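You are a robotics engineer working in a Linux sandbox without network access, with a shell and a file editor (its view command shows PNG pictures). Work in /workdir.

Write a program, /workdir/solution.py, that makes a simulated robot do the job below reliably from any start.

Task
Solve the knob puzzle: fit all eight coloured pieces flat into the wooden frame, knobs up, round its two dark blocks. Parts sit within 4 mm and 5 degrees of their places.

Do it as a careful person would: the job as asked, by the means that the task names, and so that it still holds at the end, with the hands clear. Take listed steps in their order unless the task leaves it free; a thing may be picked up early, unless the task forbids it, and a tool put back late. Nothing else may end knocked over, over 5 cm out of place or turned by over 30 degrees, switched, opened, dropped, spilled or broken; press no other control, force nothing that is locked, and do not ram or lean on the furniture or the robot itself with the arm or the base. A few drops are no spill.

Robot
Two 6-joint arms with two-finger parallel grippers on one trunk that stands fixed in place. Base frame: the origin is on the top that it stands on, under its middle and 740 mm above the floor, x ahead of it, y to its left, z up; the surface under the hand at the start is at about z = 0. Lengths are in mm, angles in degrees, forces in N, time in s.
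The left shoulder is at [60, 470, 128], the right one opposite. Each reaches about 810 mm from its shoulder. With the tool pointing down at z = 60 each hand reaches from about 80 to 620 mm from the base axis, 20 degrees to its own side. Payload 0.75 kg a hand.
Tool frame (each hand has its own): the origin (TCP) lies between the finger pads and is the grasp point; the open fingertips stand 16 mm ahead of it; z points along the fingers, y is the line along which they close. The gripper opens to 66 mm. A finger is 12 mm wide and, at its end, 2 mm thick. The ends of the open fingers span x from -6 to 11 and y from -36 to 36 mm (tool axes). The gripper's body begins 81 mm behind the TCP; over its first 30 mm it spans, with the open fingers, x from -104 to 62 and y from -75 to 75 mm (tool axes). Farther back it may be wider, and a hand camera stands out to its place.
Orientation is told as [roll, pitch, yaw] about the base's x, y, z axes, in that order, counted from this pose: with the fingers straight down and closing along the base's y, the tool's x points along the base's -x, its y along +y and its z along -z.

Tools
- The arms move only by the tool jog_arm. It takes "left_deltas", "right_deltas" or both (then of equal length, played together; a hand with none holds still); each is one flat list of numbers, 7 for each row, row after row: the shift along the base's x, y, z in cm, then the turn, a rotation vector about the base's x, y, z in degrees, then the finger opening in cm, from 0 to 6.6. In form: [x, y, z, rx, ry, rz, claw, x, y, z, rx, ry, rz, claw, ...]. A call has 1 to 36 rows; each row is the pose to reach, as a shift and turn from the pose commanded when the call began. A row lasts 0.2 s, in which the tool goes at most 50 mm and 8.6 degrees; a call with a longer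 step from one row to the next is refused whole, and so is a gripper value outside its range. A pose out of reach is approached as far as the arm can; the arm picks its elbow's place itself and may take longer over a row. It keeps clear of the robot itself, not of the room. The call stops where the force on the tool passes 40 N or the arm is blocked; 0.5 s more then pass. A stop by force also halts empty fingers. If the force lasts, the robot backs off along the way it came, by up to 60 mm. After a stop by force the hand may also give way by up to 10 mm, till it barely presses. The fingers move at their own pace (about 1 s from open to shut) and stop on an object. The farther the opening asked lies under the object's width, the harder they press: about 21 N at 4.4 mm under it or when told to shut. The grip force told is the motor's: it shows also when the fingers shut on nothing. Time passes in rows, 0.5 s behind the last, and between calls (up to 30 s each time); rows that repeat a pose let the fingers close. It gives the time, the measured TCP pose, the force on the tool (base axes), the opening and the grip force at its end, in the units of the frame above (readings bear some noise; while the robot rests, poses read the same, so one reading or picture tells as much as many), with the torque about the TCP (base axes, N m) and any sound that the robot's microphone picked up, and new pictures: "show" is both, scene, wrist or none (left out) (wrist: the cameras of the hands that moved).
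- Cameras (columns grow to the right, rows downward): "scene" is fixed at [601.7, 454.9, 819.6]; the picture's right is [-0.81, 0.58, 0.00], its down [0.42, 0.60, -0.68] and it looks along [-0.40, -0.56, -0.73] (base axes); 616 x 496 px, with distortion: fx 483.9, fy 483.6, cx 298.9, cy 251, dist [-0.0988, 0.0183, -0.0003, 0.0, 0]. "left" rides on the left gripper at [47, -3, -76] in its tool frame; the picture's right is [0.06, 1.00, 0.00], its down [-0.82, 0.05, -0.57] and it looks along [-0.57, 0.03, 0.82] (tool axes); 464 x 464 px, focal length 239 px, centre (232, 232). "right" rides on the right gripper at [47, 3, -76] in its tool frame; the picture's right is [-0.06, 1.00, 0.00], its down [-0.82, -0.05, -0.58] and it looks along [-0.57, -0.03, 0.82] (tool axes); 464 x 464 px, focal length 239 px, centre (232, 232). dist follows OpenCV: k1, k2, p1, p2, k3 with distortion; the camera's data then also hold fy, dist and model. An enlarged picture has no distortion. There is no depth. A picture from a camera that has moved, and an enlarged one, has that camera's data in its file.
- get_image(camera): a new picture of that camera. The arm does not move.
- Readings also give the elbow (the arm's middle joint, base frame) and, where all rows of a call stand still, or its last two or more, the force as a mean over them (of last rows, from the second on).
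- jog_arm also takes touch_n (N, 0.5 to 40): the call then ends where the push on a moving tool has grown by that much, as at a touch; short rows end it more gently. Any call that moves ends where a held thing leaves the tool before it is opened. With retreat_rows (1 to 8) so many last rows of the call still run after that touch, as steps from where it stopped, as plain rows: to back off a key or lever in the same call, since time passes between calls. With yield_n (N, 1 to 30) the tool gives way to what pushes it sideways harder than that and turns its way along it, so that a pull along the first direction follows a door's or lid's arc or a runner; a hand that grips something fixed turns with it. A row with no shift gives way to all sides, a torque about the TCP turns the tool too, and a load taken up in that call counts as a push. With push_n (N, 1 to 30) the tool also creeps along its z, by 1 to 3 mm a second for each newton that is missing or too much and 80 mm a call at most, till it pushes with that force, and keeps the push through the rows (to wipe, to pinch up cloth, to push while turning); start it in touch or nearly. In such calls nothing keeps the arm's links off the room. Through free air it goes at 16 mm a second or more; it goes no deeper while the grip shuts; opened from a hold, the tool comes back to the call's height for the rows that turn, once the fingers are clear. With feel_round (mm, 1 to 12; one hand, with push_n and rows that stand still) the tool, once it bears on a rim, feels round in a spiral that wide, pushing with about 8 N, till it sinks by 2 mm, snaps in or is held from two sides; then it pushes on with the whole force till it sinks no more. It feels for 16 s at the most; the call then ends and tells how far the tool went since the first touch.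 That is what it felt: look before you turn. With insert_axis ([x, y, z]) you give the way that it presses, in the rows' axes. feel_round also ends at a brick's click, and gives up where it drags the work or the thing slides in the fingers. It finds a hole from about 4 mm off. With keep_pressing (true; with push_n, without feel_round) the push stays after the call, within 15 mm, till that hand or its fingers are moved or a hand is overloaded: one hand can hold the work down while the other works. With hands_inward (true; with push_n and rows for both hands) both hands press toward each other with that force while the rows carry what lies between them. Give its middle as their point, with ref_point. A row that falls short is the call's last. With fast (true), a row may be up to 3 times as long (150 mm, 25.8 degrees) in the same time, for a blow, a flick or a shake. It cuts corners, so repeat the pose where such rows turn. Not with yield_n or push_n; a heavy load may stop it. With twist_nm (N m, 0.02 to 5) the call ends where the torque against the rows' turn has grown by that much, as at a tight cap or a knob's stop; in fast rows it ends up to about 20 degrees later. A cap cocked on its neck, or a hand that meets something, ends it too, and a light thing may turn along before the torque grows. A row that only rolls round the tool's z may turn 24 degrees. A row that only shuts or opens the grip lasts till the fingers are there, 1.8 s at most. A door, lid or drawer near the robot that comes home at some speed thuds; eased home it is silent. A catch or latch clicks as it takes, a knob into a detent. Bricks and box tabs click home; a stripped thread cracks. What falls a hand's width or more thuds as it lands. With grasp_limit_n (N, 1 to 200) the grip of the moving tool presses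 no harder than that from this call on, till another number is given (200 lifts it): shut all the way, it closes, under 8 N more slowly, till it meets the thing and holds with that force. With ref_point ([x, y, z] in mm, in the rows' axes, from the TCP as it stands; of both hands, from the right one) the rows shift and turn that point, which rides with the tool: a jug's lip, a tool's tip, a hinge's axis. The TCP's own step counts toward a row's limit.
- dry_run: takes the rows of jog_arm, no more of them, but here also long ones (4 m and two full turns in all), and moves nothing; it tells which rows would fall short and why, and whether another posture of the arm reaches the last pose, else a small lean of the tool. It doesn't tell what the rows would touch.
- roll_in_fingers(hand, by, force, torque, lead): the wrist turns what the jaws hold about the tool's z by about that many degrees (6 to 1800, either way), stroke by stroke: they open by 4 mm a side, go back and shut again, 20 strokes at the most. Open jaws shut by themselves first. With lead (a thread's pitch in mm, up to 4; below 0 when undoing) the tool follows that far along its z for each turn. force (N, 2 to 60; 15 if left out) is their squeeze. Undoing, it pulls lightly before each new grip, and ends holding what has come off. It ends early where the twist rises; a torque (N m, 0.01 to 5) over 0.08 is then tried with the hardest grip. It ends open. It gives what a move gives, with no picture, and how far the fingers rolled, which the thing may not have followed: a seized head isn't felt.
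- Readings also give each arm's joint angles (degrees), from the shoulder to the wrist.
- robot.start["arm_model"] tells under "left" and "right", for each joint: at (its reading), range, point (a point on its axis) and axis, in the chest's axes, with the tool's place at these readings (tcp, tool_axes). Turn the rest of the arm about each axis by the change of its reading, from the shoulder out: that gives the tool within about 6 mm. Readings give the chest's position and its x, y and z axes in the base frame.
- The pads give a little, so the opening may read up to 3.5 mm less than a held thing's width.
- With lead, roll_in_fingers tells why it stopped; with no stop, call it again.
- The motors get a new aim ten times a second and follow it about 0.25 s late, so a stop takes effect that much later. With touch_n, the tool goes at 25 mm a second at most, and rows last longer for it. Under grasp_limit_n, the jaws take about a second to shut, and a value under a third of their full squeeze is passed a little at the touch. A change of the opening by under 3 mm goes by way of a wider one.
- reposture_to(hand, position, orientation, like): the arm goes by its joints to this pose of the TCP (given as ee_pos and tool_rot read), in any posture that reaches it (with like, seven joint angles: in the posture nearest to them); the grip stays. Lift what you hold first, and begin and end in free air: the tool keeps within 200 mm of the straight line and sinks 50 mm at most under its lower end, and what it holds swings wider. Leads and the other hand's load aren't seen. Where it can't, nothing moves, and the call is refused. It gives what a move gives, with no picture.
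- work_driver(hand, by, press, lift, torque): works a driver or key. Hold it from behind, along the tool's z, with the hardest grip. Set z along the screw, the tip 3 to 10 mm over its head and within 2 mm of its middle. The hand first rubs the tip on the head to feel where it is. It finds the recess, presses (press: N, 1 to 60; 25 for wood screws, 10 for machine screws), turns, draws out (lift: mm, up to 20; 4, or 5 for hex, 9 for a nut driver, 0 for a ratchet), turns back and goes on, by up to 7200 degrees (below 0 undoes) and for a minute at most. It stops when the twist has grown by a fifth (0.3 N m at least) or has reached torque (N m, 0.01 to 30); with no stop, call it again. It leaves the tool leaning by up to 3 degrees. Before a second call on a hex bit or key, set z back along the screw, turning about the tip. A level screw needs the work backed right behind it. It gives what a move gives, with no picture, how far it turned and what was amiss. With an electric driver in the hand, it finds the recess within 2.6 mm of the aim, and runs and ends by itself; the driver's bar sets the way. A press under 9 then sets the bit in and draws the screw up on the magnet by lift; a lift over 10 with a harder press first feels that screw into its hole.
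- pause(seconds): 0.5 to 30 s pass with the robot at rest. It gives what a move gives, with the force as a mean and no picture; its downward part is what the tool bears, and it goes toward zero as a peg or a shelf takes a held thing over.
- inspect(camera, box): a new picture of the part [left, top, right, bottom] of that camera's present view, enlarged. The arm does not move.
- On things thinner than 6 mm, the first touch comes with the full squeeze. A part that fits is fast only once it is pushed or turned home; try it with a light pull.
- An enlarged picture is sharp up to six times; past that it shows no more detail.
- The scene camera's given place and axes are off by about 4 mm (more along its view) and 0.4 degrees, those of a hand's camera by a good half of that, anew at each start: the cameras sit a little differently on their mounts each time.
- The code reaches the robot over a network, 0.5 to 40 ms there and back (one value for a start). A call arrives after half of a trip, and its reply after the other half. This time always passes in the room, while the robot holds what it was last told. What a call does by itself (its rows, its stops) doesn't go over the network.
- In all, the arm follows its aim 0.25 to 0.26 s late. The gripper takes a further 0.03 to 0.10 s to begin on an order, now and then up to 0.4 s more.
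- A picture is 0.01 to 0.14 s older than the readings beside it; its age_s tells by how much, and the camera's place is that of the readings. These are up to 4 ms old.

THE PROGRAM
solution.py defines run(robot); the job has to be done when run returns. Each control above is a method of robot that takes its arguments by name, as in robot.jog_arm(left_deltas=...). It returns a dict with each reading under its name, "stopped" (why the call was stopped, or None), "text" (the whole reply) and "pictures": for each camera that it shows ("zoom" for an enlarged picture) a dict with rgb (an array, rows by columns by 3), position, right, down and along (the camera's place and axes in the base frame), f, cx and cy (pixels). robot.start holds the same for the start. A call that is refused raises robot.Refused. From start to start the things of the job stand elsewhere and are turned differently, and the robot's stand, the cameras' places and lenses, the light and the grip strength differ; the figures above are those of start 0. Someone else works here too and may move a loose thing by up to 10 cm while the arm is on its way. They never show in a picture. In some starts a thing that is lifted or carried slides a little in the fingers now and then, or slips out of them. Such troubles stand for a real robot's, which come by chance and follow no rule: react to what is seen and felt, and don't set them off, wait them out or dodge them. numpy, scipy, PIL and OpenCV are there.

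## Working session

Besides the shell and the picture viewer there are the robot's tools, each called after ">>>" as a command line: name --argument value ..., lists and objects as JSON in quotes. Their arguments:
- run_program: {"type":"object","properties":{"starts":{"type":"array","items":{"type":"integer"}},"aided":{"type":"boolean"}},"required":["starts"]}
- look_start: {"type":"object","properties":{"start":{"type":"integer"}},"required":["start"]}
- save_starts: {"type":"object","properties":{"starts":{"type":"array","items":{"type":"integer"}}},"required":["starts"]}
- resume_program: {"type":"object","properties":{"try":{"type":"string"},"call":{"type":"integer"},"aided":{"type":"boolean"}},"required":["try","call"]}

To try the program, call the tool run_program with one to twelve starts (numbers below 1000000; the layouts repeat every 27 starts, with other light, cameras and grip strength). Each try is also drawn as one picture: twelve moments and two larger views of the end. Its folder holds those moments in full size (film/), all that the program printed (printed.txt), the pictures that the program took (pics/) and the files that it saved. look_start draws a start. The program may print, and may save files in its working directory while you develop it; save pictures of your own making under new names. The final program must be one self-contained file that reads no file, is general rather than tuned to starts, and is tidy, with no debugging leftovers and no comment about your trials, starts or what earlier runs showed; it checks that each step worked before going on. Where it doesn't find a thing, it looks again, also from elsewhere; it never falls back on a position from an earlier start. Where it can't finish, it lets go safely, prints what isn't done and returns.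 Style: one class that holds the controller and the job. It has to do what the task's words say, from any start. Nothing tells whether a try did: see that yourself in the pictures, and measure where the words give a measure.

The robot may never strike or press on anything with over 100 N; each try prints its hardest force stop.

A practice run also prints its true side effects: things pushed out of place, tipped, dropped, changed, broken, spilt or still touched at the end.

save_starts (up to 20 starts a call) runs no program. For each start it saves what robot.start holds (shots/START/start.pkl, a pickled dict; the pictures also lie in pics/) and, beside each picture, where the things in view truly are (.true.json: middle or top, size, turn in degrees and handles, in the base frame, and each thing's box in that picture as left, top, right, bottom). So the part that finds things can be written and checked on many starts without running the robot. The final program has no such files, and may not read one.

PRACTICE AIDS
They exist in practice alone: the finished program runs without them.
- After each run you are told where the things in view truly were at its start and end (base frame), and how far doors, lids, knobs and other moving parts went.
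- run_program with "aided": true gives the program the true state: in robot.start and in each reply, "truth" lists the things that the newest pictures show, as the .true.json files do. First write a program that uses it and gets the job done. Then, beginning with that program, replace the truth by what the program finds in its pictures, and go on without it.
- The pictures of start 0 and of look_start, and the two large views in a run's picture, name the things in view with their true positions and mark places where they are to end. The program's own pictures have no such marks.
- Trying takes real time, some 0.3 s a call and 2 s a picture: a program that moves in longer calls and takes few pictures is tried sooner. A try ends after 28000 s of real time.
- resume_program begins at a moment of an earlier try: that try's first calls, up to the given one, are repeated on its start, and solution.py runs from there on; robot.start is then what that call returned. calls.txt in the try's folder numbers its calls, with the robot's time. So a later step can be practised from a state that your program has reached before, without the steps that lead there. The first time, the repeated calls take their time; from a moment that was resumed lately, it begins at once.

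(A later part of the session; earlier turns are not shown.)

View /workdir/pics/m0.png

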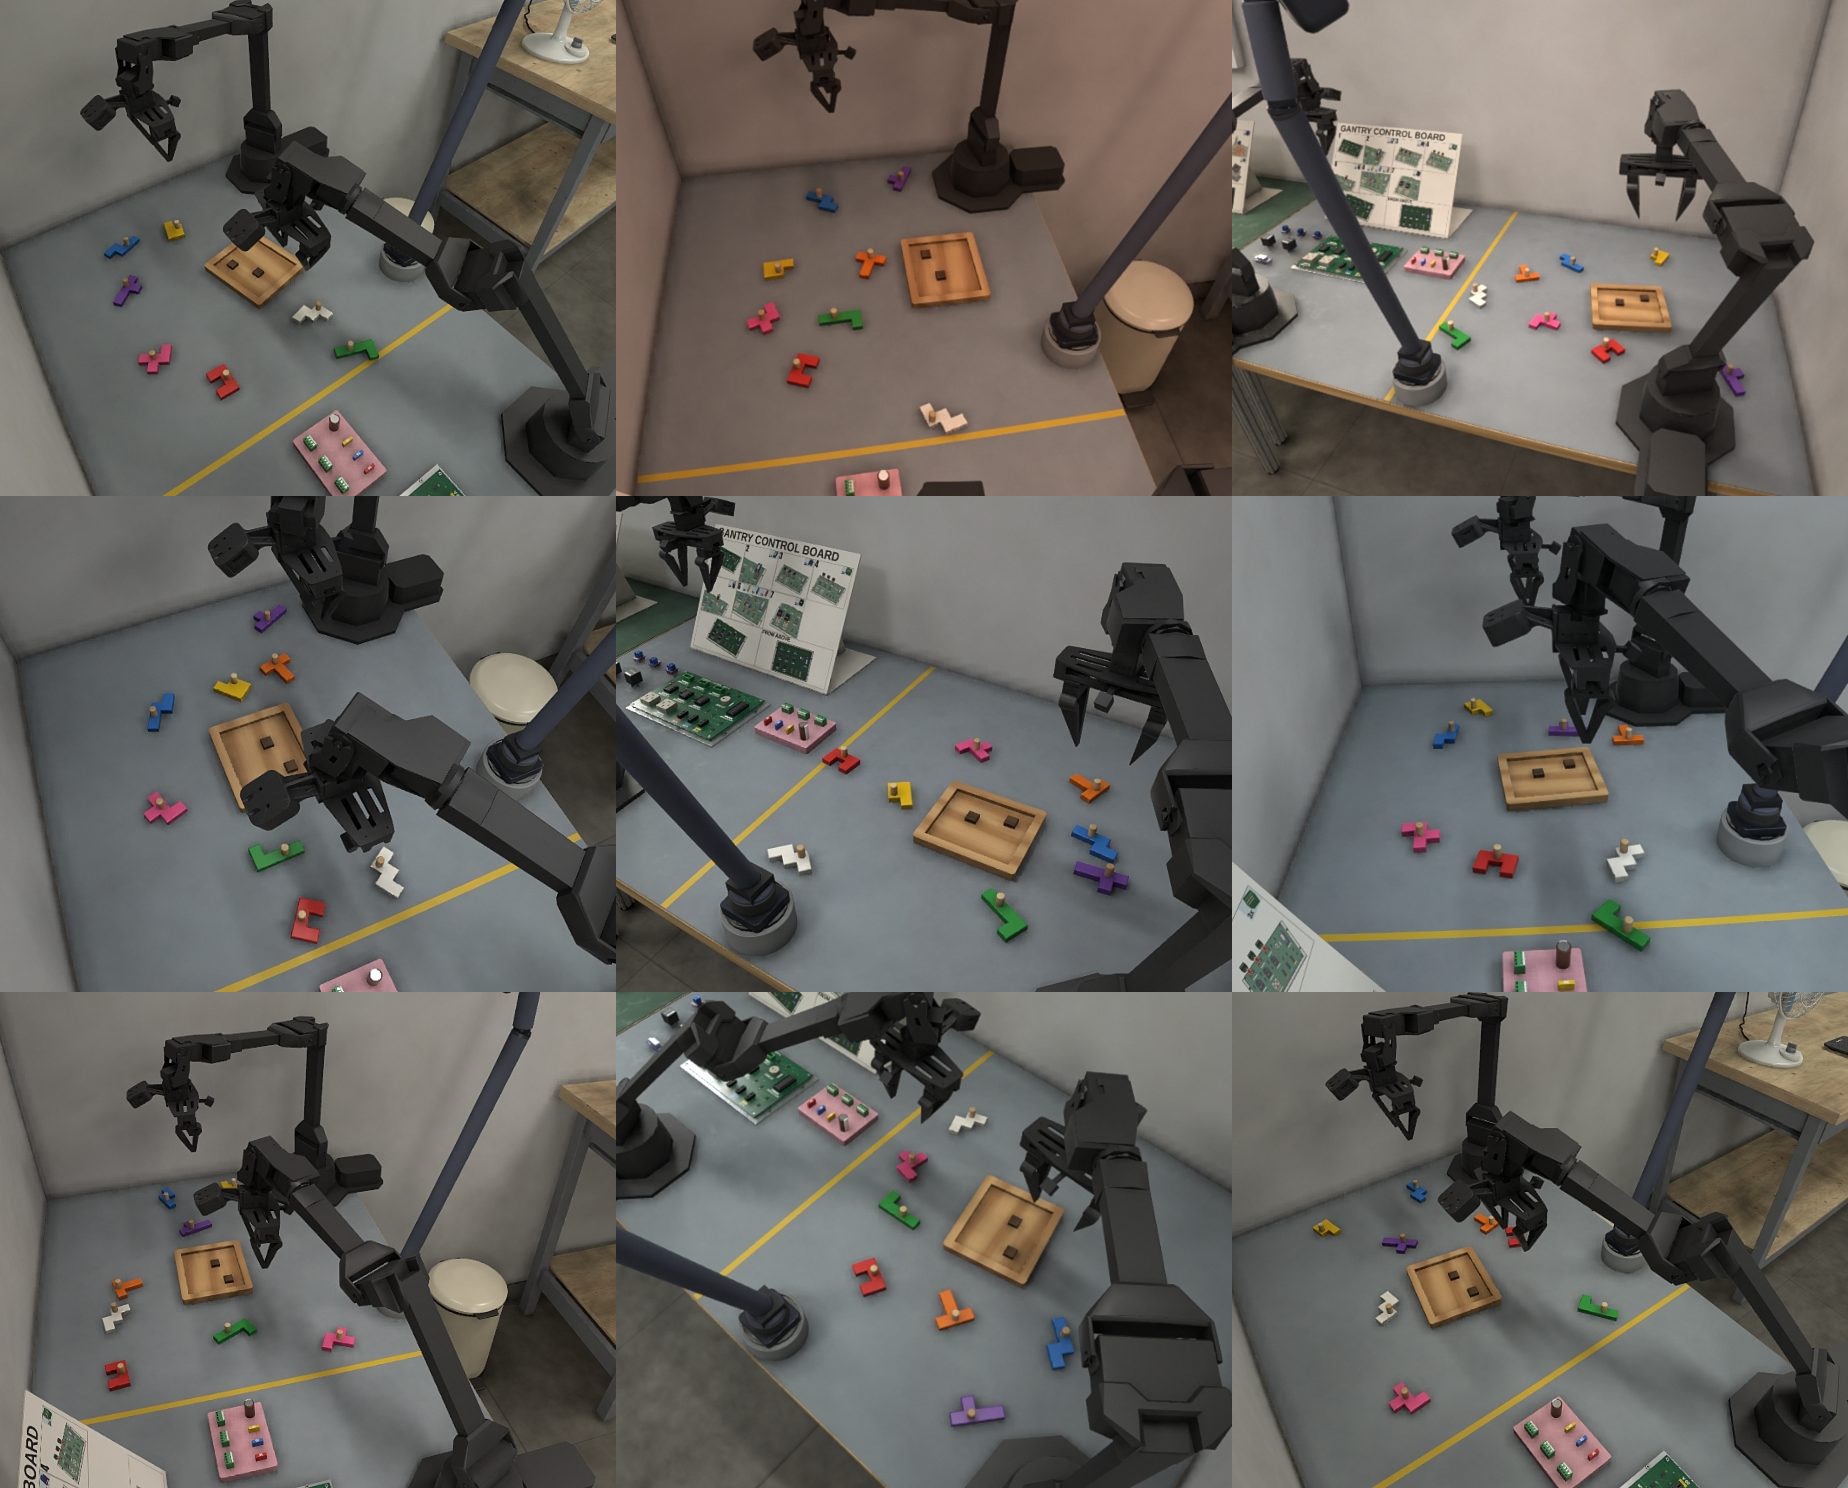

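View /workdir/pics/m1.png

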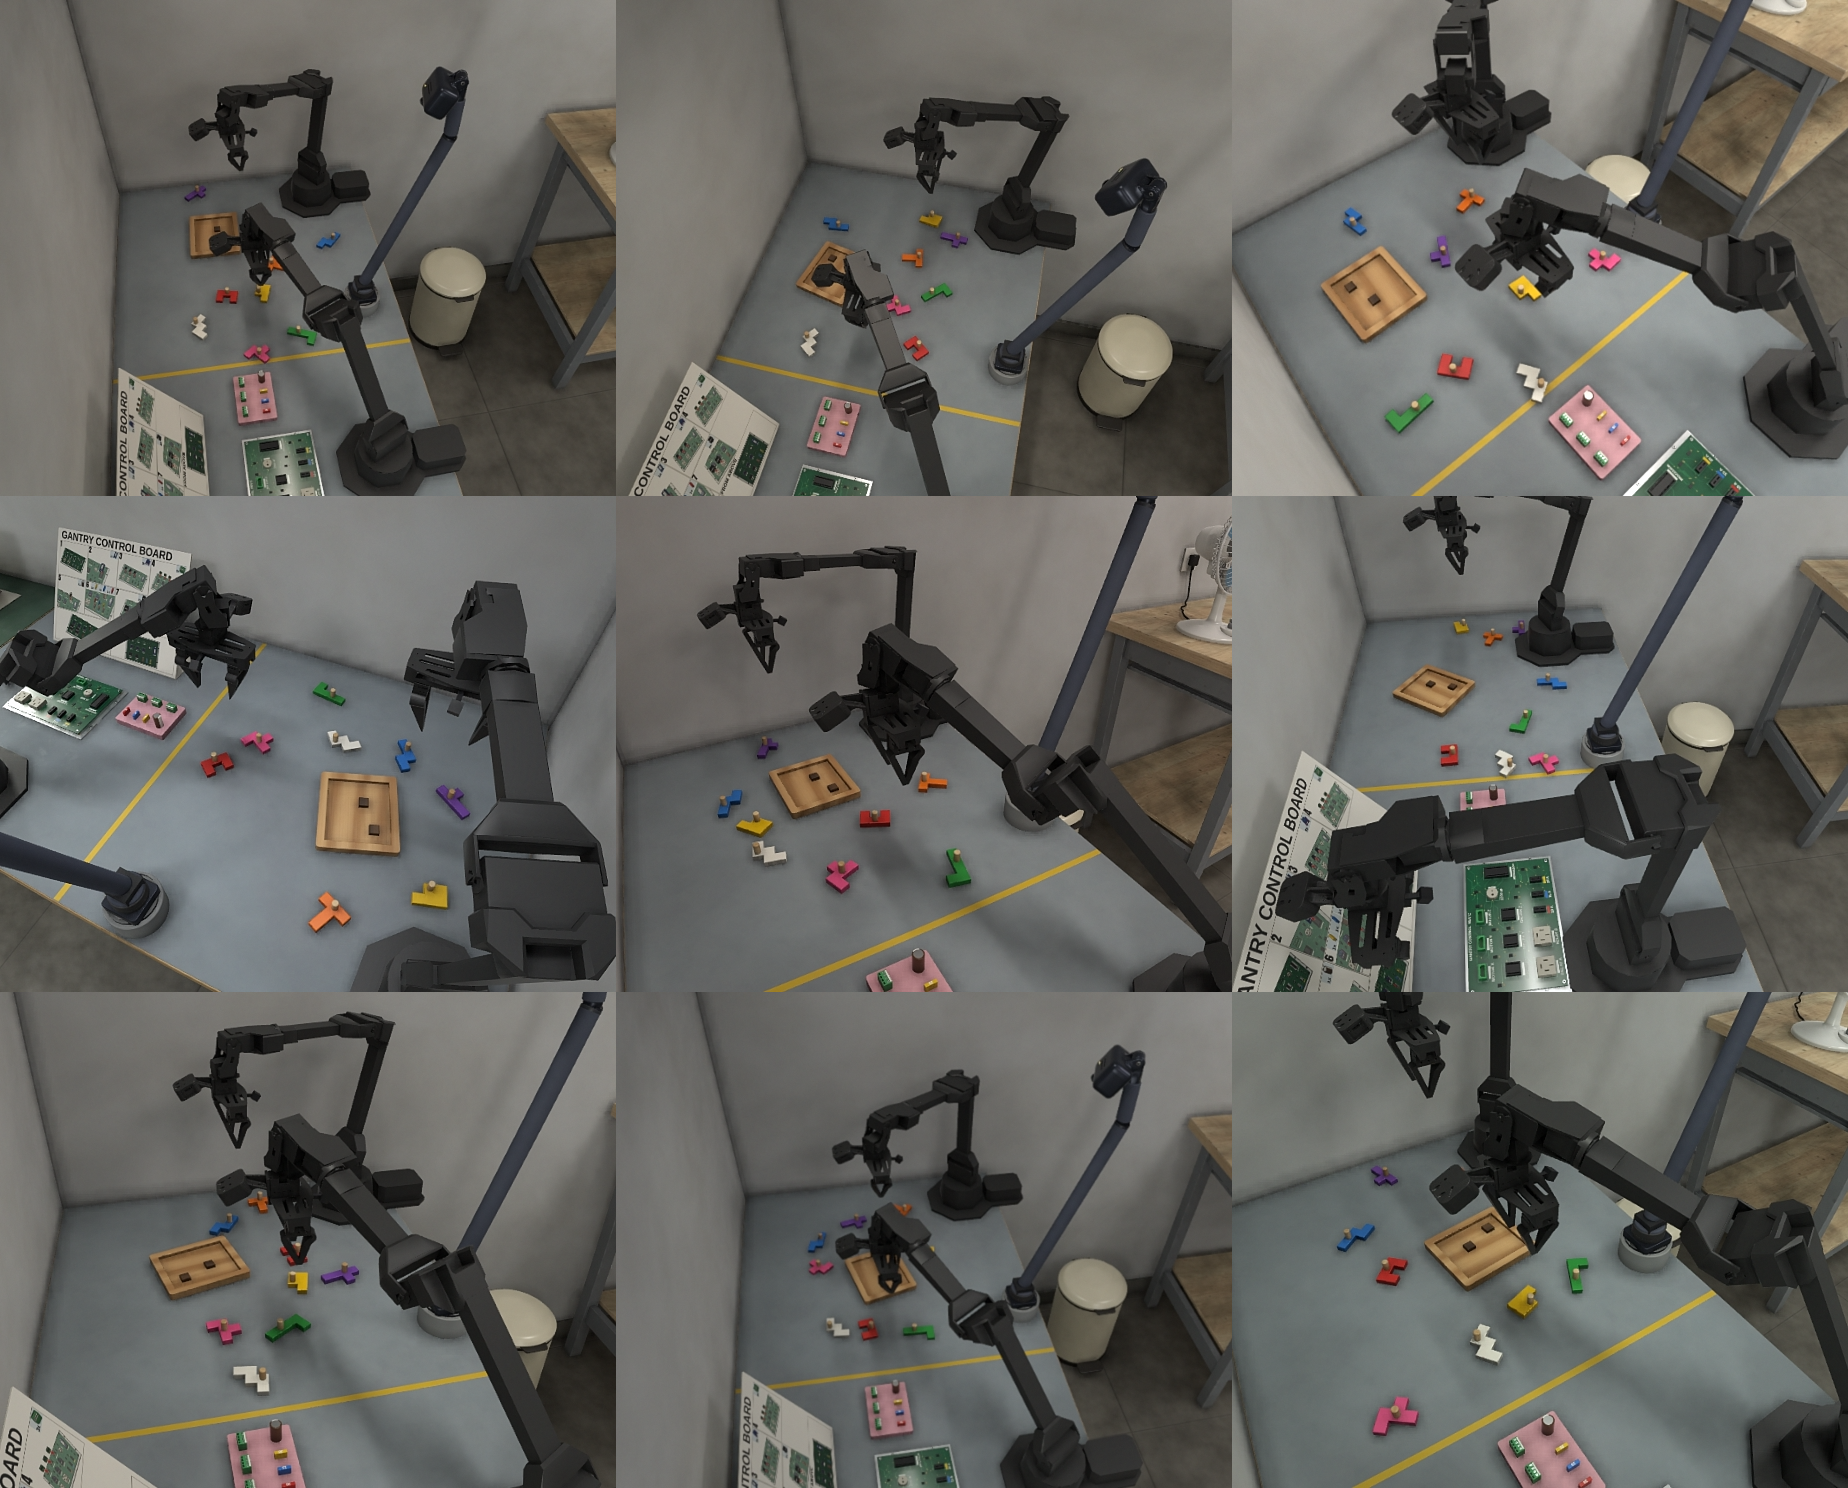

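View /workdir/pics/m2.png

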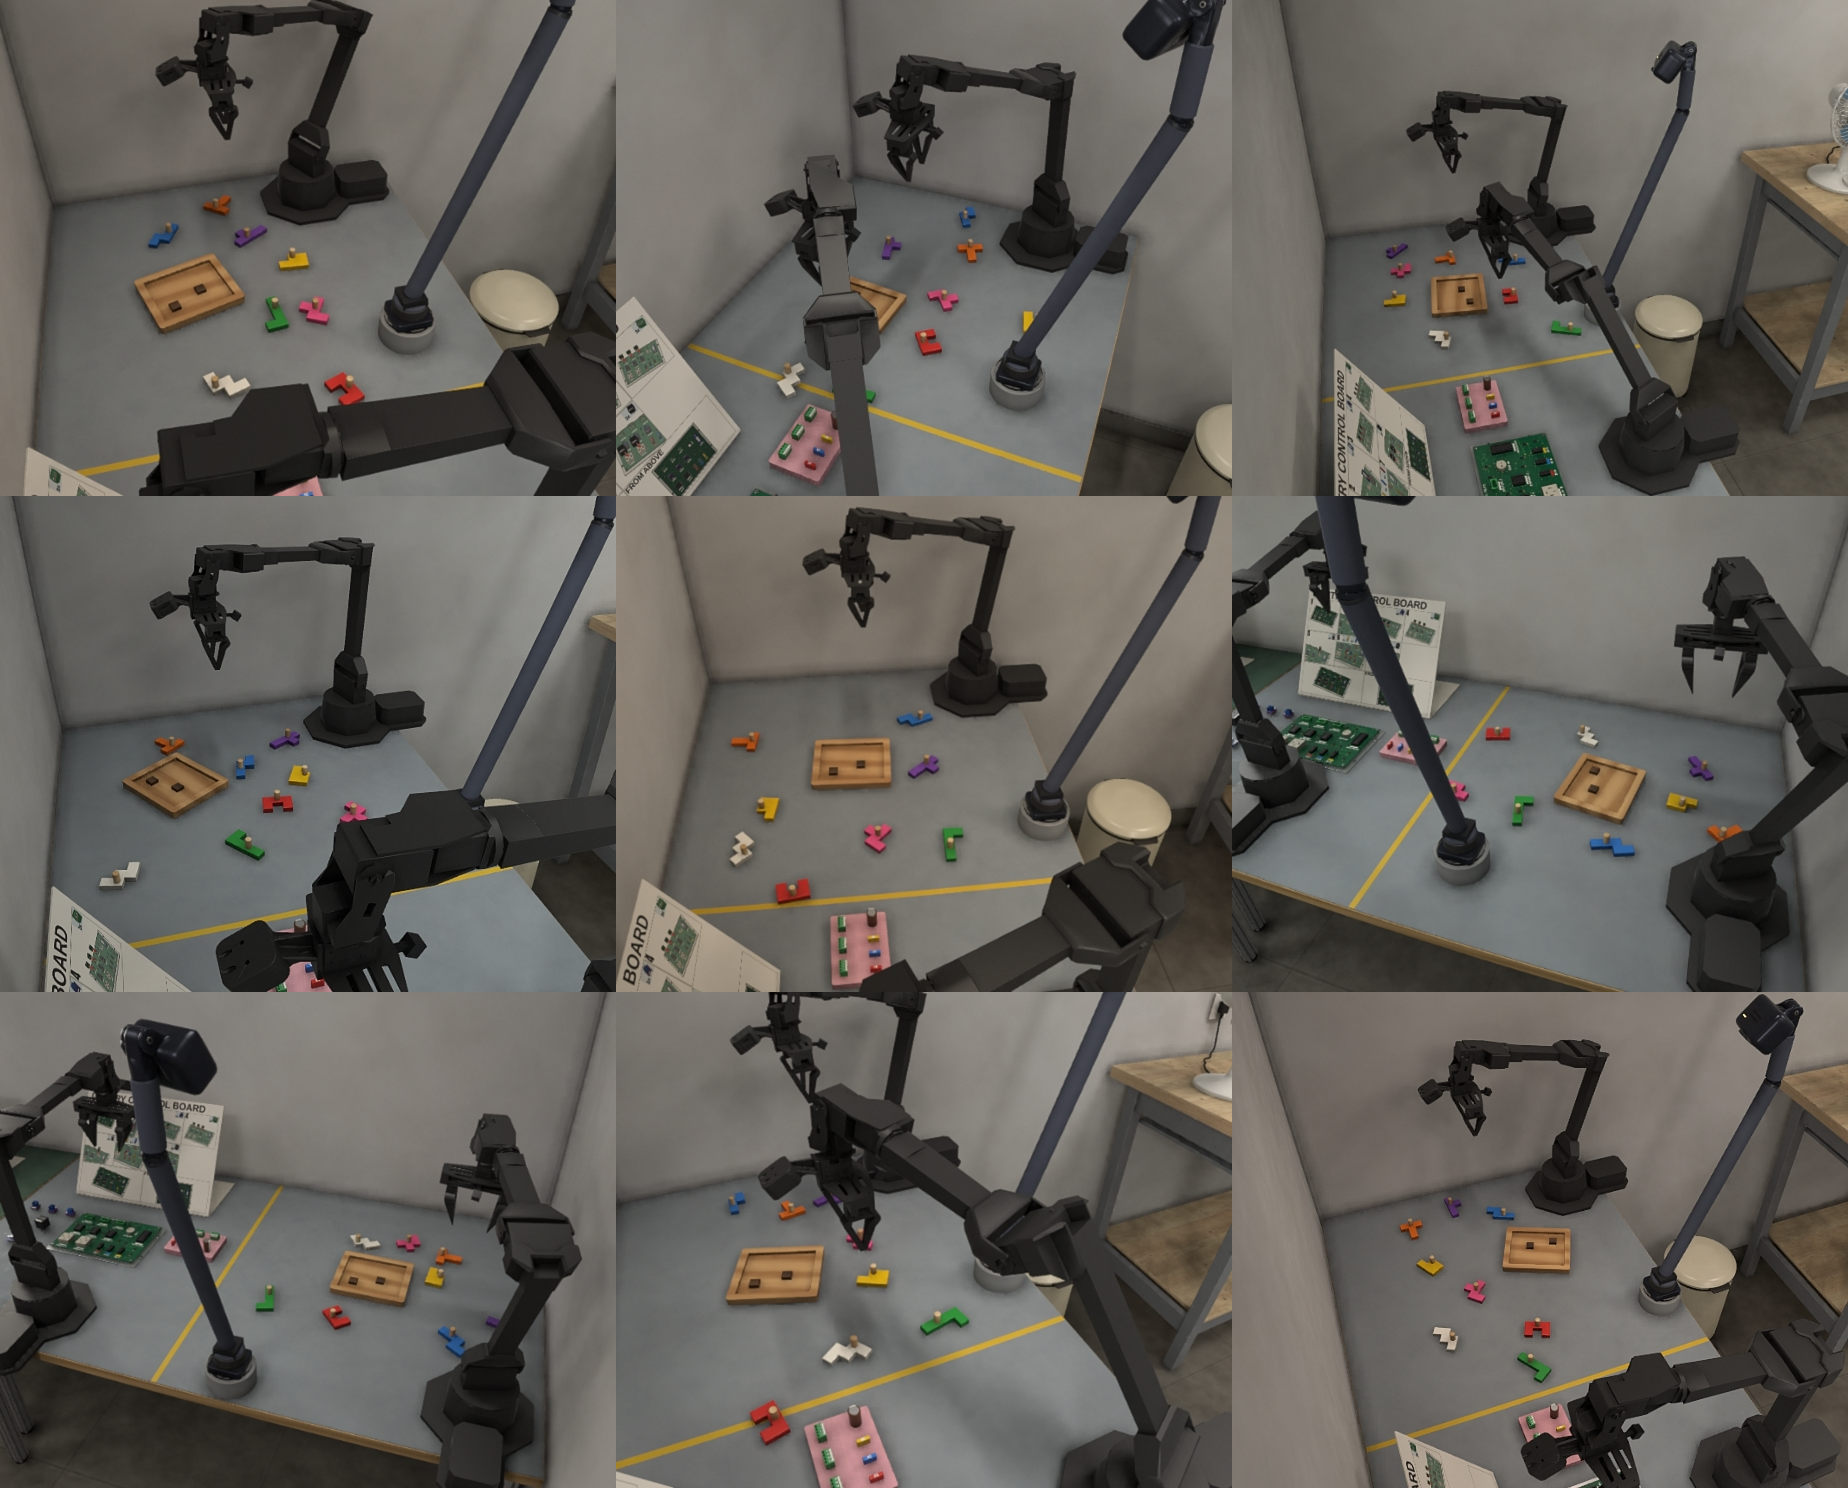

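```bash
cd /workdir; cat > solution.py <<'E'
import numpy as np, pickle, os, time
from scipy.spatial.transform import Rotation as Rot

def run(robot):
    print(os.getcwd(), [a for a in dir(robot) if not a.startswith('_')])
    log=[]
    s=robot.start
    print(s.keys()); print(s.get('truth')[:3])
    log.append(('start',s))
    r=robot.inspect(camera='scene',box=[270,220,390,320]); log.append(('z',r)); print(r['text']); print({k:(v if k!='rgb' else v.shape) for k,v in r['pictures']['zoom'].items()})
    p=np.array(s['right_ee_pos'])
    tgt=np.array([230,-211,120.])
    n=10
    rows=[]
    for i in range(1,n+1):
        d=(tgt-p)*i/n/10
        rows+= [*d,0,-25*i/n*0,0,6.6]
    r=robot.jog_arm(right_deltas=[float(x) for x in rows],show='both'); log.append(('j',r)); print(r['text']); print(r.keys())
    r=robot.inspect(camera='right',box=[0,0,464,464]); log.append(('z',r)); print({k:(v if k!='rgb' else v.shape) for k,v in r['pictures']['zoom'].items()})
    r=robot.inspect(camera='right',box=[100,0,364,200]); log.append(('z',r)); print({k:(v if k!='rgb' else v.shape) for k,v in r['pictures']['zoom'].items()})
    r=robot.dry_run(right_deltas=[40,20,-9,0,0,0,6.6]); print(r)
    r=robot.dry_run(right_deltas=[0,0,0,0,0,170,6.6]); print(r)
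    r=robot.dry_run(right_deltas=[0,0,0,0,0,-170,6.6]); print(r)
    r=robot.get_image(camera='right'); print(r['text'], r.keys())
    pickle.dump(log,open('log.pkl','wb'))
E
```

```text
(no output)
```

>>> run_program --starts '[1]' --aided true

```text
start 1: the program ran to its end; ended at 3 s after 8 calls; force stops 0; side effects: none; picture: runs/004_start1/film.png
truly, at the start (base frame, mm): wooden puzzle frame middle [191.0, -211.0, 9.0], turned 90.0 degrees; red puzzle piece middle [475.0, -17.0, 16.0], turned 68.0 degrees; blue puzzle piece middle [420.0, -450.0, 16.0], turned 63.0 degrees; yellow puzzle piece middle [516.0, -262.0, 16.0], turned -87.0 degrees; green puzzle piece middle [403.0, -113.0, 16.0], turned 1.0 degrees; orange puzzle piece middle [338.0, -244.0, 16.0], turned 158.0 degrees; pink puzzle piece middle [546.0, -138.0, 16.0], turned 108.0 degrees; purple puzzle piece middle [242.0, -506.0, 16.0], turned -26.0 degrees; white puzzle piece middle [251.0, 107.0, 16.0], turned -164.0 degrees; control board leaflet middle [614.0, 490.0, 133.0], turned -90.0 degrees; red fuse middle [361.0, 303.0, 19.0], turned -90.0 degrees; green terminal block middle [413.0, 297.0, 20.0], turned -90.0 degrees; purple stepper driver middle [415.0, 649.0, 12.0], turned -180.0 degrees; blue fuse middle [361.0, 275.0, 19.0], turned -90.0 degrees; green terminal block middle [413.0, 255.0, 20.0], turned -90.0 degrees; black relay middle [335.0, 680.0, 18.0], turned -96.0 degrees
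truly, at the end (base frame, mm): wooden puzzle frame middle [191.0, -211.0, 9.0], turned 90.0 degrees; red puzzle piece middle [475.0, -17.0, 16.0], turned 68.0 degrees; blue puzzle piece middle [420.0, -450.0, 16.0], turned 63.0 degrees; yellow puzzle piece middle [516.0, -262.0, 16.0], turned -87.0 degrees; green puzzle piece middle [403.0, -113.0, 16.0], turned 1.0 degrees; orange puzzle piece middle [338.0, -244.0, 16.0], turned 158.0 degrees; pink puzzle piece middle [546.0, -138.0, 16.0], turned 108.0 degrees; purple puzzle piece middle [242.0, -506.0, 16.0], turned -26.0 degrees; white puzzle piece middle [251.0, 107.0, 16.0], turned -164.0 degrees; control board leaflet middle [614.0, 490.0, 133.0], turned -90.0 degrees; red fuse middle [361.0, 303.0, 19.0], turned -90.0 degrees; green terminal block middle [413.0, 297.0, 20.0], turned -90.0 degrees; purple stepper driver middle [415.0, 649.0, 12.0], turned -180.0 degrees; blue fuse middle [361.0, 275.0, 19.0], turned -90.0 degrees; green terminal block middle [413.0, 255.0, 20.0], turned -90.0 degrees; black relay middle [335.0, 680.0, 18.0], turned -96.0 degrees
 is at the shoulder); short by 1.0 mm and 50.0 degrees; another posture of the arm reaches the last pose)', 'truth': [{'name': 'wooden puzzle frame', 'centre': [191.0, -211.0, 9.0], 'size': [172.0, 152.0, 18.0], 'yaw': 90.0, 'tilt': 0, 'foot_top_z': [0.0, 18.0]}, {'name': 'red puzzle piece', 'centre': [475.0, -17.0, 16.0], 'size': [59.0, 39.0, 32.0], 'yaw': 68.0, 'tilt': 0, 'foot_top_z': [0.0, 32.0]}, {'name': 'blue puzzle piece', 'centre': [420.0, -450.0, 16.0], 'size': [39.0, 79.0, 32.0], 'yaw': 63.0, 'tilt': 0, 'foot_top_z': [0.0, 32.0]}, {'name': 'yellow puzzle piece', 'centre': [516.0, -262.0, 16.0], 'size': [39.0, 59.0, 32.0], 'yaw': -87.0, 'tilt':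 0, 'foot_top_z': [0.0, 32.0]}, {'name': 'green puzzle piece', 'centre': [403.0, -113.0, 16.0], 'size': [79.0, 39.0, 32.0], 'yaw': 1.0, 'tilt': 0, 'foot_top_z': [0.0, 32.0]}, {'name': 'orange puzzle piece', 'centre': [338.0, -244.0, 16.0], 'size': [59.0, 59.0, 32.0], 'yaw': 158.0, 'tilt': 0, 'foot_top_z': [0.0, 32.0]}, {'name': 'pink puzzle piece', 'centre': [546.0, -138.0, 16.0], 'size': [59.0, 59.0, 32.0], 'yaw': 108.0, 'tilt': 0, 'foot_top_z': [0.0, 32.0]}, {'name': 'purple puzzle piece', 'centre': [242.0, -506.0, 16.0], 'size': [39.0, 79.0, 32.0], 'yaw': -26.0, 'tilt': 0, 'foot_top_z': [0.0, 32.0]}, {'name': 'white puzzle piece', 'centre': [251.0, 107.0, 16.0], 'size': [59.0, 59.0, 32.0], 'yaw': -164.0, 'tilt': 0, 'foot_top_z': [0.0, 32.0]}, {'name': 'control board leaflet', 'centre': [614.0, 490.0, 133.0], 'size': [420.0, 193.0, 265.0], 'yaw': -90.0, 'tilt': 0, 'foot_top_z': [0.0, 265.0]}, {'name': 'red fuse', 'centre': [361.0, 303.0, 19.0], 'size': [5.0, 19.0, 20.0], 'yaw': -90.0, 'tilt': 0, 'foot_top_z': [10.0, 29.0]}, {'name': 'green terminal block', 'centre': [413.0, 297.0, 20.0], 'size': [22.0, 13.0, 24.0], 'yaw': -90.0, 'tilt': 0, 'foot_top_z': [8.0, 32.0]}, {'name': 'purple stepper driver', 'centre': [415.0, 649.0, 12.0], 'size': [20.0, 23.0, 23.0], 'yaw': -180.0, 'tilt': 0, 'foot_top_z': [0.0, 23.0]}, {'name': 'blue fuse', 'centre': [361.0, 275.0, 19.0], 'size': [5.0, 19.0, 20.0], 'yaw': -90.0, 'tilt': 0, 'foot_top_z': [10.0, 29.0]}, {'name': 'green terminal block', 'centre': [413.0, 255.0, 20.0], 'size': [22.0, 13.0, 24.0], 'yaw': -90.0, 'tilt': 0, 'foot_top_z': [8.0, 32.0]}, {'name': 'black relay', 'centre': [335.0, 680.0, 18.0], 'size': [27.0, 27.0, 35.0], 'yaw': -96.0, 'tilt': 0, 'foot_top_z': [0.0, 35.0]}], 'pictures': {}}
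taken dict_keys(['stopped', 'text', 'taken', 'truth', 'pictures'])
```

```bash
cd /workdir; ls -R runs/004_start1; cat runs/004_start1/calls.txt | cut -c1-200; cut -c1-900 runs/004_start1/printed.txt
```

```text
runs/004_start1:
calls.txt
film
film.png
log.pkl
pics
printed.txt
solution.py

runs/004_start1/film:
00_0s.png
01_0s.png
02_0s.png
03_3s.png
04_3s.png
05_3s.png
06_3s.png
07_3s.png
08_3s.png
09_3s.png
10_3s.png
11_3s.png

runs/004_start1/pics:
000_left.json
000_left.png
000_right.json
000_right.png
000_scene.json
000_scene.png
001_zoom.json
001_zoom.png
002_right.json
002_right.png
002_scene.json
002_scene.png
003_zoom.json
003_zoom.png
004_zoom.json
004_zoom.png
008_right.json
008_right.png
1 0.0 s inspect
2 2.6 s jog_arm
3 2.6 s inspect
4 2.6 s inspect
5 2.7 s dry_run
6 2.7 s dry_run
7 2.7 s dry_run
8 2.8 s get_image
/workdir/runs/004_start1 ['Refused', 'start']
dict_keys(['stopped', 'text', 't', 'left_ee_pos', 'left_tool_rot', 'left_ft_force', 'left_wrist_torque', 'left_opening', 'left_grip_force', 'left_joint angles', 'left_elbow', 'right_ee_pos', 'right_tool_rot', 'right_ft_force', 'right_wrist_torque', 'right_opening', 'right_grip_force', 'right_joint angles', 'right_elbow', 'chest position', 'chest axes', 'truth', 'pictures', 'arm_model'])
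[{'name': 'wooden puzzle frame', 'centre': [191.0, -211.0, 9.0], 'size': [172.0, 152.0, 18.0], 'yaw': 90.0, 'tilt': 0, 'foot_top_z': [0.0, 18.0]}, {'name': 'red puzzle piece', 'centre': [475.0, -17.0, 16.0], 'size': [59.0, 39.0, 32.0], 'yaw': 68.0, 'tilt': 0, 'foot_top_z': [0.0, 32.0]}, {'name': 'blue puzzle piece', 'centre': [420.0, -450.0, 16.0], 'size': [39.0, 79.0, 32.0], 'yaw': 63.0, 'tilt': 0, 'foot_top_z': [0.0, 32.0]}]
4.99 times; it has an f, cx and cy of its own
{'position': array([371.9, 596.7, 928.4]), 'right': array([-0.9884,  0.1521,  0.    ]), 'down': array([ 0.1099,  0.7139, -0.6915]), 'along': array([-0.1052, -0.6835, -0.7223]), 'f': 3100.9, 'cx': 152.1, 'cy': 154.9, 'age_s': 0.108, 'rgb': (500, 616, 3)}
t: 2.6
left_ee_pos: [396.2, 468.1, 289.0]
left_tool_rot: [-0.1, 1.3, 0.0]
left_ft_force: [-0.8, 0.1, -0.4]
left_wrist_torque: [-0.02, -0.05, 0.0]
left_opening: 66.4
left_grip_force: 0.1
left_joint angles: [0.3, -2.5, 0.0, 81.3, 0.1, 102.6, 0.3]
left_elbow: [104.6, 469.6, 430.7]
right_ee_pos: [230.3, -212.8, 122.7]
right_tool_rot: [-0.3, 0.2, 0.3]
right_ft_force: [0.9, 0.2, 1.6]
right_wrist_torque: [-0.04, -0.02, 0.07]
right_opening: 65.9
right_grip_force: 0.0
right_joint angles: [56.5, -5.5, 0.0, 116.9, 0.1, 68.9, 56.0]
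right_elbow: [79.4, -443.1, 432.0]
right joints allow a turn about the tool's z of: [110.0, -230.0]
chest position: [0.0, -0.0, 128.0]
chest axes: [[1.0, 0.0, 0.0], [0.0, 1.0, 0.0], [0.0, 0.0, 1.0]]
dict_keys(['stopped', 'text', 't', 'left_ee_pos', 'left_tool_rot', 'left_ft_force', 'left_wrist_torque', 'left_opening', 'left_grip_force', 'left_joint angles', 'left_elbow', 'right_ee_pos', 'right_tool_rot', 'right_ft_force', 'right_wrist_torque', 'right_opening', 'right_grip_force', 'right_joint angles', 'right_elbow', "right joints allow a turn about the tool's z of", 'chest position', 'chest axes', 'truth', 'pictures'])
{'position': array([ 183.3, -211. ,  198.6]), 'right': array([ 0.056 ,  0.9984, -0.0059]), 'down': array([ 0.8191, -0.0425,  0.572 ]), 'along': array([ 0.5709, -0.0368, -0.8203]), 'f': 238.9, 'cx': 232.0, 'cy': 232.0, 'age_s': 0.104, 'rgb': (464, 464, 3)}
{'position': array([ 183.3, -210.9,  198.5]), 'right': array([ 0.0565,  0.9984, -0.0058]), 'down': array([ 0.8191, -0.0429,  0.572 ]), 'along': array([ 0.5709, -0.037 , -0.8202]), 'f': 419.8, 'cx': 232.0, 'cy': 407.8, 'age_s': 0.111, 'rgb': (464, 464, 3)}
{'stopped': None, 'text': 'right hand would fall short: row 1 (row 1: joint 2 at its end (1 is at the shoulder); short by 147.0 mm and 0.0 degrees; no clear posture reaches the last pose from here)', 'right hand would fall short': 'row 1 (row 1: joint 2 at its end (1 is at the shoulder); short by 147.0 mm and 0.0 degrees; no clear posture reaches the last pose from here)', 'truth': [{'name': 'wooden puzzle frame', 'centre': [191.0, -211.0, 9.0], 'size': [172.0, 152.0, 18.0], 'yaw': 90.0, 'tilt': 0, 'foot_top_z': [0.0, 18.0]}, {'name': 'red puzzle piece', 'centre': [475.0, -17.0, 16.0], 'size': [59.0, 39.0, 32.0], 'yaw': 68.0, 'tilt': 0, 'foot_top_z': [0.0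, 32.0]}, {'name': 'blue puzzle piece', 'centre': [420.0, -450.0, 16.0], 'size': [39.0, 79.0, 32.0], 'yaw': 63.0, 'tilt': 0, 'foot_top_z': [0.0, 32.0]}, {'name': 'yellow puzzle piece', 'centre': [516.0, -262.0, 16.0], 'size': [39.0, 59.0
{'stopped': None, 'text': 'every row is in reach', 'every row is in reach': '', 'truth': [{'name': 'wooden puzzle frame', 'centre': [191.0, -211.0, 9.0], 'size': [172.0, 152.0, 18.0], 'yaw': 90.0, 'tilt': 0, 'foot_top_z': [0.0, 18.0]}, {'name': 'red puzzle piece', 'centre': [475.0, -17.0, 16.0], 'size': [59.0, 39.0, 32.0], 'yaw': 68.0, 'tilt': 0, 'foot_top_z': [0.0, 32.0]}, {'name': 'blue puzzle piece', 'centre': [420.0, -450.0, 16.0], 'size': [39.0, 79.0, 32.0], 'yaw': 63.0, 'tilt': 0, 'foot_top_z': [0.0, 32.0]}, {'name': 'yellow puzzle piece', 'centre': [516.0, -262.0, 16.0], 'size': [39.0, 59.0, 32.0], 'yaw': -87.0, 'tilt': 0, 'foot_top_z': [0.0, 32.0]}, {'name': 'green puzzle piece', 'centre': [403.0, -113.0, 16.0], 'size': [79.0, 39.0, 32.0], 'yaw': 1.0, 'tilt': 0, 'foot_top_z': [0.0, 32.0]}, {'name': 'orange puzzle piece', 'centre': [338.0, -244.0, 16.0], 'size': [59.0, 59.0, 32.0]
{'stopped': None, 'text': 'right hand would fall short: row 1 (row 1: joint 6 at its end (1 is at the shoulder); short by 1.0 mm and 50.0 degrees; another posture of the arm reaches the last pose)', 'right hand would fall short': 'row 1 (row 1: joint 6 at its end (1 is at the shoulder); short by 1.0 mm and 50.0 degrees; another posture of the arm reaches the last pose)', 'truth': [{'name': 'wooden puzzle frame', 'centre': [191.0, -211.0, 9.0], 'size': [172.0, 152.0, 18.0], 'yaw': 90.0, 'tilt': 0, 'foot_top_z': [0.0, 18.0]}, {'name': 'red puzzle piece', 'centre': [475.0, -17.0, 16.0], 'size': [59.0, 39.0, 32.0], 'yaw': 68.0, 'tilt': 0, 'foot_top_z': [0.0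, 32.0]}, {'name': 'blue puzzle piece', 'centre': [420.0, -450.0, 16.0], 'size': [39.0, 79.0, 32.0], 'yaw': 63.0, 'tilt': 0, 'foot_top_z': [0.0, 32.0]}, {'name': 'yellow puzzle piece', 'centre': [516.0, -262.0, 16.0], 'size': [39.0, 59.0, 
taken dict_keys(['stopped', 'text', 'taken', 'truth', 'pictures'])
```

View /workdir/runs/004_start1/pics/001_zoom.png

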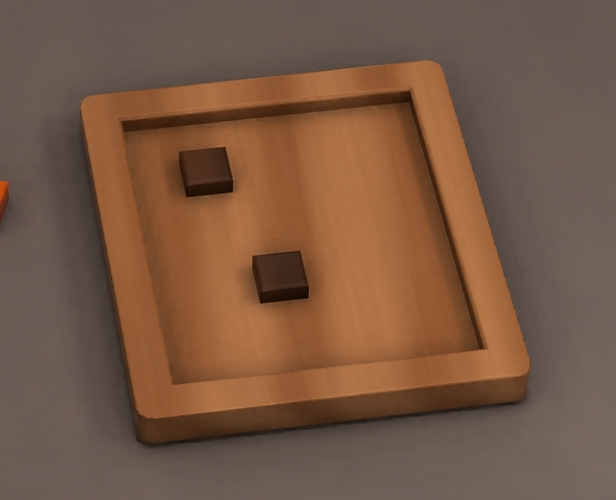

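View /workdir/runs/004_start1/pics/002_right.png

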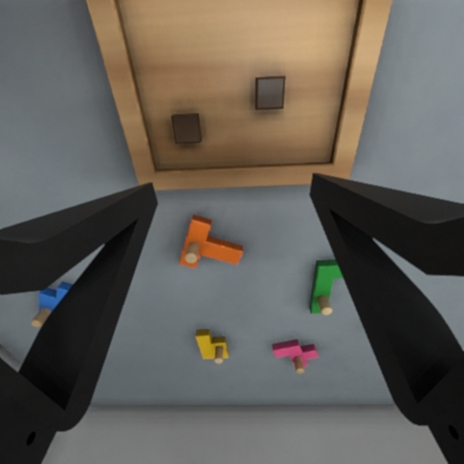

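View /workdir/runs/004_start1/pics/004_zoom.png

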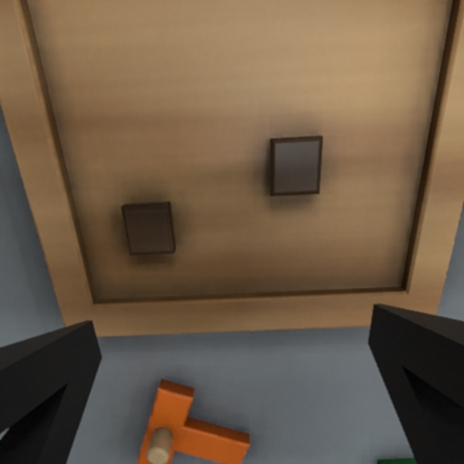

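```bash
cd /workdir; cat > xlib.py <<'E'
import numpy as np, pickle, cv2
from scipy.spatial.transform import Rotation as Rot
R0=np.diag([-1.,1,-1])
def toolR(rpy): return Rot.from_euler('xyz',rpy,degrees=True).as_matrix()@R0
def rv(v): return Rot.from_rotvec(np.array(v,float),degrees=True).as_matrix()
def logR(R): return Rot.from_matrix(R).as_rotvec(degrees=True)
def proj(cam,P):
    P=np.atleast_2d(np.array(P,float))-np.array(cam['position'])
    x=P@cam['right'];y=P@cam['down'];z=P@cam['along']
    x=x/z;y=y/z
    if 'dist' in cam and cam['dist'] is not None:
        k1,k2,p1,p2,k3=cam['dist'];r2=x*x+y*y;g=1+k1*r2+k2*r2*r2+k3*r2**3
        x,y=x*g+2*p1*x*y+p2*(r2+2*x*x),y*g+p1*(r2+2*y*y)+2*p2*x*y
    return np.c_[cam['f']*x+cam['cx'],cam.get('fy',cam['f'])*y+cam['cy']]
class X:
    def __init__(s,robot):
        s.r=robot; s.last=robot.start; s.log=[('start',robot.start)]
        s.cmd={h:(np.array(s.last[h+'_ee_pos']),toolR(s.last[h+'_tool_rot'])) for h in ('left','right')}
        s.claw={'left':6.6,'right':6.6}
    def pose(s,h='right'): return np.array(s.last[h+'_ee_pos']),toolR(s.last[h+'_tool_rot'])
    def go(s,p=None,R=None,h='right',claw=None,step=25,astep=6,hold=0,tag='go',**kw):
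        p0,Rr=s.cmd[h]
        p=p0 if p is None else np.array(p,float); R=Rr if R is None else R
        if claw is not None: s.claw[h]=claw
        d=p-p0; w=logR(R@Rr.T)
        n=int(max(1,np.ceil(np.linalg.norm(d)/step),np.ceil(np.linalg.norm(w)/astep)))
        k=0
        while k<n:
            m=min(n-k,30)
            rows=[]
            for i in list(range(1,m+1))+([m]*hold if k+m==n else []):
                rows+=[*(d*i/n/10),*(w*i/n),s.claw[h]]
            k+=m
            r=s.r.jog_arm(**{h+'_deltas':[float(x) for x in rows]},**kw)
        s.cmd[h]=(p,R); s.last=r
        r['cmd']=(p,R); s.log.append((tag,r))
        return r
    def zoom(s,cam,box,tag='zoom'):
        r=s.r.inspect(camera=cam,box=[int(round(b)) for b in box]); r['state']={k:v for k,v in s.last.items() if k!='pictures'}; s.log.append((tag,r)); return r['pictures']['zoom']
    def pic(s,cam,tag='pic'):
        r=s.r.get_image(camera=cam); r['state']={k:v for k,v in s.last.items() if k!='pictures'}; s.log.append((tag,r)); return r['pictures'][cam]
    def save(s): pickle.dump(s.log,open('log.pkl','wb'))
E
cat > solution.py <<'E'
import sys; sys.path.insert(0,'/workdir')
from xlib import *
def run(robot):
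    x=X(robot)
    T={t['name'].split()[0]:t for t in robot.start['truth'] if 'puzzle' in t['name']}
    sc=robot.start['pictures']['scene']
    for n,t in T.items():
        if n=='wooden': continue
        u,v=proj(sc,t['centre'])[0]
        x.zoom('scene',[u-40,v-32,u+40,v+32],tag='s_'+n)
    # close-ups
    for n,yaw,z in [('orange',0,70),('orange',60,70),('green',0,70),('blue',0,70),('yellow',0,70),('purple',20,70)]:
        c=np.array(T[n]['centre']); R=rv([0,0,yaw])@R0
        x.go([*(c[:2]-R[:2,0]*22),z],R)
        x.zoom('right',[122,0,342,220],tag='h_'+n)
    c=np.array(T['wooden']['centre'])
    for yaw,z,b in [(0,170,0),(90,170,0),(45,170,0),(0,80,30),(90,80,30)]:
        R=rv([0,0,yaw])@rv([0,20,0])@R0
        x.go(np.array([*(c[:2]),z])+rv([0,0,yaw])@[b,0,0],R)
        x.zoom('right',[82,0,382,300] if z>100 else [0,0,464,464],tag='f')
    x.go([300,-300,200],R0)
    for cl in [6.6,4,3,2,1.2,0]:
        x.go(claw=cl,hold=4,show='wrist',tag='claw')
        print(cl,x.last['right_opening'],x.last['right_grip_force'])
    x.save()
E
```

```text
(no output)
```

>>> run_program --starts '[1]'

```text
start 1: the program crashed; ended at 0 s after 0 calls; force stops 0; side effects: none; picture: runs/005_start1/film.png
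truly, at the start (base frame, mm): wooden puzzle frame middle [191.0, -211.0, 9.0], turned 90.0 degrees; red puzzle piece middle [475.0, -17.0, 16.0], turned 68.0 degrees; blue puzzle piece middle [420.0, -450.0, 16.0], turned 63.0 degrees; yellow puzzle piece middle [516.0, -262.0, 16.0], turned -87.0 degrees; green puzzle piece middle [403.0, -113.0, 16.0], turned 1.0 degrees; orange puzzle piece middle [338.0, -244.0, 16.0], turned 158.0 degrees; pink puzzle piece middle [546.0, -138.0, 16.0], turned 108.0 degrees; purple puzzle piece middle [242.0, -506.0, 16.0], turned -26.0 degrees; white puzzle piece middle [251.0, 107.0, 16.0], turned -164.0 degrees; control board leaflet middle [614.0, 490.0, 133.0], turned -90.0 degrees; red fuse middle [361.0, 303.0, 19.0], turned -90.0 degrees; green terminal block middle [413.0, 297.0, 20.0], turned -90.0 degrees; purple stepper driver middle [415.0, 649.0, 12.0], turned -180.0 degrees; blue fuse middle [361.0, 275.0, 19.0], turned -90.0 degrees; green terminal block middle [413.0, 255.0, 20.0], turned -90.0 degrees; black relay middle [335.0, 680.0, 18.0], turned -96.0 degrees
truly, at the end (base frame, mm): wooden puzzle frame middle [191.0, -211.0, 9.0], turned 90.0 degrees; red puzzle piece middle [475.0, -17.0, 16.0], turned 68.0 degrees; blue puzzle piece middle [420.0, -450.0, 16.0], turned 63.0 degrees; yellow puzzle piece middle [516.0, -262.0, 16.0], turned -87.0 degrees; green puzzle piece middle [403.0, -113.0, 16.0], turned 1.0 degrees; orange puzzle piece middle [338.0, -244.0, 16.0], turned 158.0 degrees; pink puzzle piece middle [546.0, -138.0, 16.0], turned 108.0 degrees; purple puzzle piece middle [242.0, -506.0, 16.0], turned -26.0 degrees; white puzzle piece middle [251.0, 107.0, 16.0], turned -164.0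 degrees; control board leaflet middle [614.0, 490.0, 133.0], turned -90.0 degrees; red fuse middle [361.0, 303.0, 19.0], turned -90.0 degrees; green terminal block middle [413.0, 297.0, 20.0], turned -90.0 degrees; purple stepper driver middle [415.0, 649.0, 12.0], turned -180.0 degrees; blue fuse middle [361.0, 275.0, 19.0], turned -90.0 degrees; green terminal block middle [413.0, 255.0, 20.0], turned -90.0 degrees; black relay middle [335.0, 680.0, 18.0], turned -96.0 degrees
Traceback (most recent call last):
  File "solution.py", line 5, in run
    T={t['name'].split()[0]:t for t in robot.start['truth'] if 'puzzle' in t['name']}
                                       ~~~~~~~~~~~^^^^^^^^^
KeyError: 'truth'
```

>>> run_program --starts '[1]' --aided true

```text
start 1: the program ran to its end; ended at 46 s after 37 calls; force stops 0; side effects: none; picture: runs/006_start1/film.png
truly, at the start (base frame, mm): wooden puzzle frame middle [191.0, -211.0, 9.0], turned 90.0 degrees; red puzzle piece middle [475.0, -17.0, 16.0], turned 68.0 degrees; blue puzzle piece middle [420.0, -450.0, 16.0], turned 63.0 degrees; yellow puzzle piece middle [516.0, -262.0, 16.0], turned -87.0 degrees; green puzzle piece middle [403.0, -113.0, 16.0], turned 1.0 degrees; orange puzzle piece middle [338.0, -244.0, 16.0], turned 158.0 degrees; pink puzzle piece middle [546.0, -138.0, 16.0], turned 108.0 degrees; purple puzzle piece middle [242.0, -506.0, 16.0], turned -26.0 degrees; white puzzle piece middle [251.0, 107.0, 16.0], turned -164.0 degrees; control board leaflet middle [614.0, 490.0, 133.0], turned -90.0 degrees; red fuse middle [361.0, 303.0, 19.0], turned -90.0 degrees; green terminal block middle [413.0, 297.0, 20.0], turned -90.0 degrees; purple stepper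 driver middle [415.0, 649.0, 12.0], turned -180.0 degrees; blue fuse middle [361.0, 275.0, 19.0], turned -90.0 degrees; green terminal block middle [413.0, 255.0, 20.0], turned -90.0 degrees; black relay middle [335.0, 680.0, 18.0], turned -96.0 degrees
truly, at the end (base frame, mm): wooden puzzle frame middle [191.0, -211.0, 9.0], turned 90.0 degrees; red puzzle piece middle [475.0, -17.0, 16.0], turned 68.0 degrees; blue puzzle piece middle [420.0, -450.0, 16.0], turned 63.0 degrees; yellow puzzle piece middle [516.0, -262.0, 16.0], turned -87.0 degrees; green puzzle piece middle [403.0, -113.0, 16.0], turned 1.0 degrees; orange puzzle piece middle [338.0, -244.0, 16.0], turned 158.0 degrees; pink puzzle piece middle [546.0, -138.0, 16.0], turned 108.0 degrees; purple puzzle piece middle [242.0, -506.0, 16.0], turned -26.0 degrees; white puzzle piece middle [251.0, 107.0, 16.0], turned -164.0 degrees; control board leaflet middle [614.0, 490.0, 133.0], turned -90.0 degrees; red fuse middle [361.0, 303.0, 19.0], turned -90.0 degrees; green terminal block middle [413.0, 297.0, 20.0], turned -90.0 degrees; purple stepper driver middle [415.0, 649.0, 12.0], turned -180.0 degrees; blue fuse middle [361.0, 275.0, 19.0], turned -90.0 degrees; green terminal block middle [413.0, 255.0, 20.0], turned -90.0 degrees; black relay middle [335.0, 680.0, 18.0], turned -96.0 degrees
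6.6 65.9 0.0
4 40.0 0.1
3 30.0 0.1
2 19.7 0.1
1.2 11.8 0.0
0 0.0 24.1
```

```bash
cd /workdir; cat > mont.py <<'E'
import pickle,sys,cv2,numpy as np
def mont(ims,cols,fn,scale=1):
    h=max(i.shape[0] for i in ims);w=max(i.shape[1] for i in ims)
    rows=(len(ims)+cols-1)//cols
    M=np.zeros((rows*h,cols*w,3),np.uint8)
    for k,i in enumerate(ims): M[(k//cols)*h:(k//cols)*h+i.shape[0],(k%cols)*w:(k%cols)*w+i.shape[1]]=i
    if scale!=1: M=cv2.resize(M,None,fx=scale,fy=scale,interpolation=cv2.INTER_AREA if scale<1 else cv2.INTER_CUBIC)
    cv2.imwrite(fn,M[...,::-1])
E
python3 -c "
from mont import *
L=pickle.load(open('runs/006_start1/log.pkl','rb'))
mont([r['pictures']['zoom']['rgb'] for t,r in L if t.startswith('s_')],4,'pics/a.png',0.6)
mont([r['pictures']['zoom']['rgb'] for t,r in L if t.startswith('h_')],3,'pics/b.png')
mont([r['pictures']['zoom']['rgb'] for t,r in L if t=='f']+[r['pictures']['right']['rgb'] for t,r in L if t=='claw'][2:],3,'pics/c.png')
"
```

```text
(no output)
```

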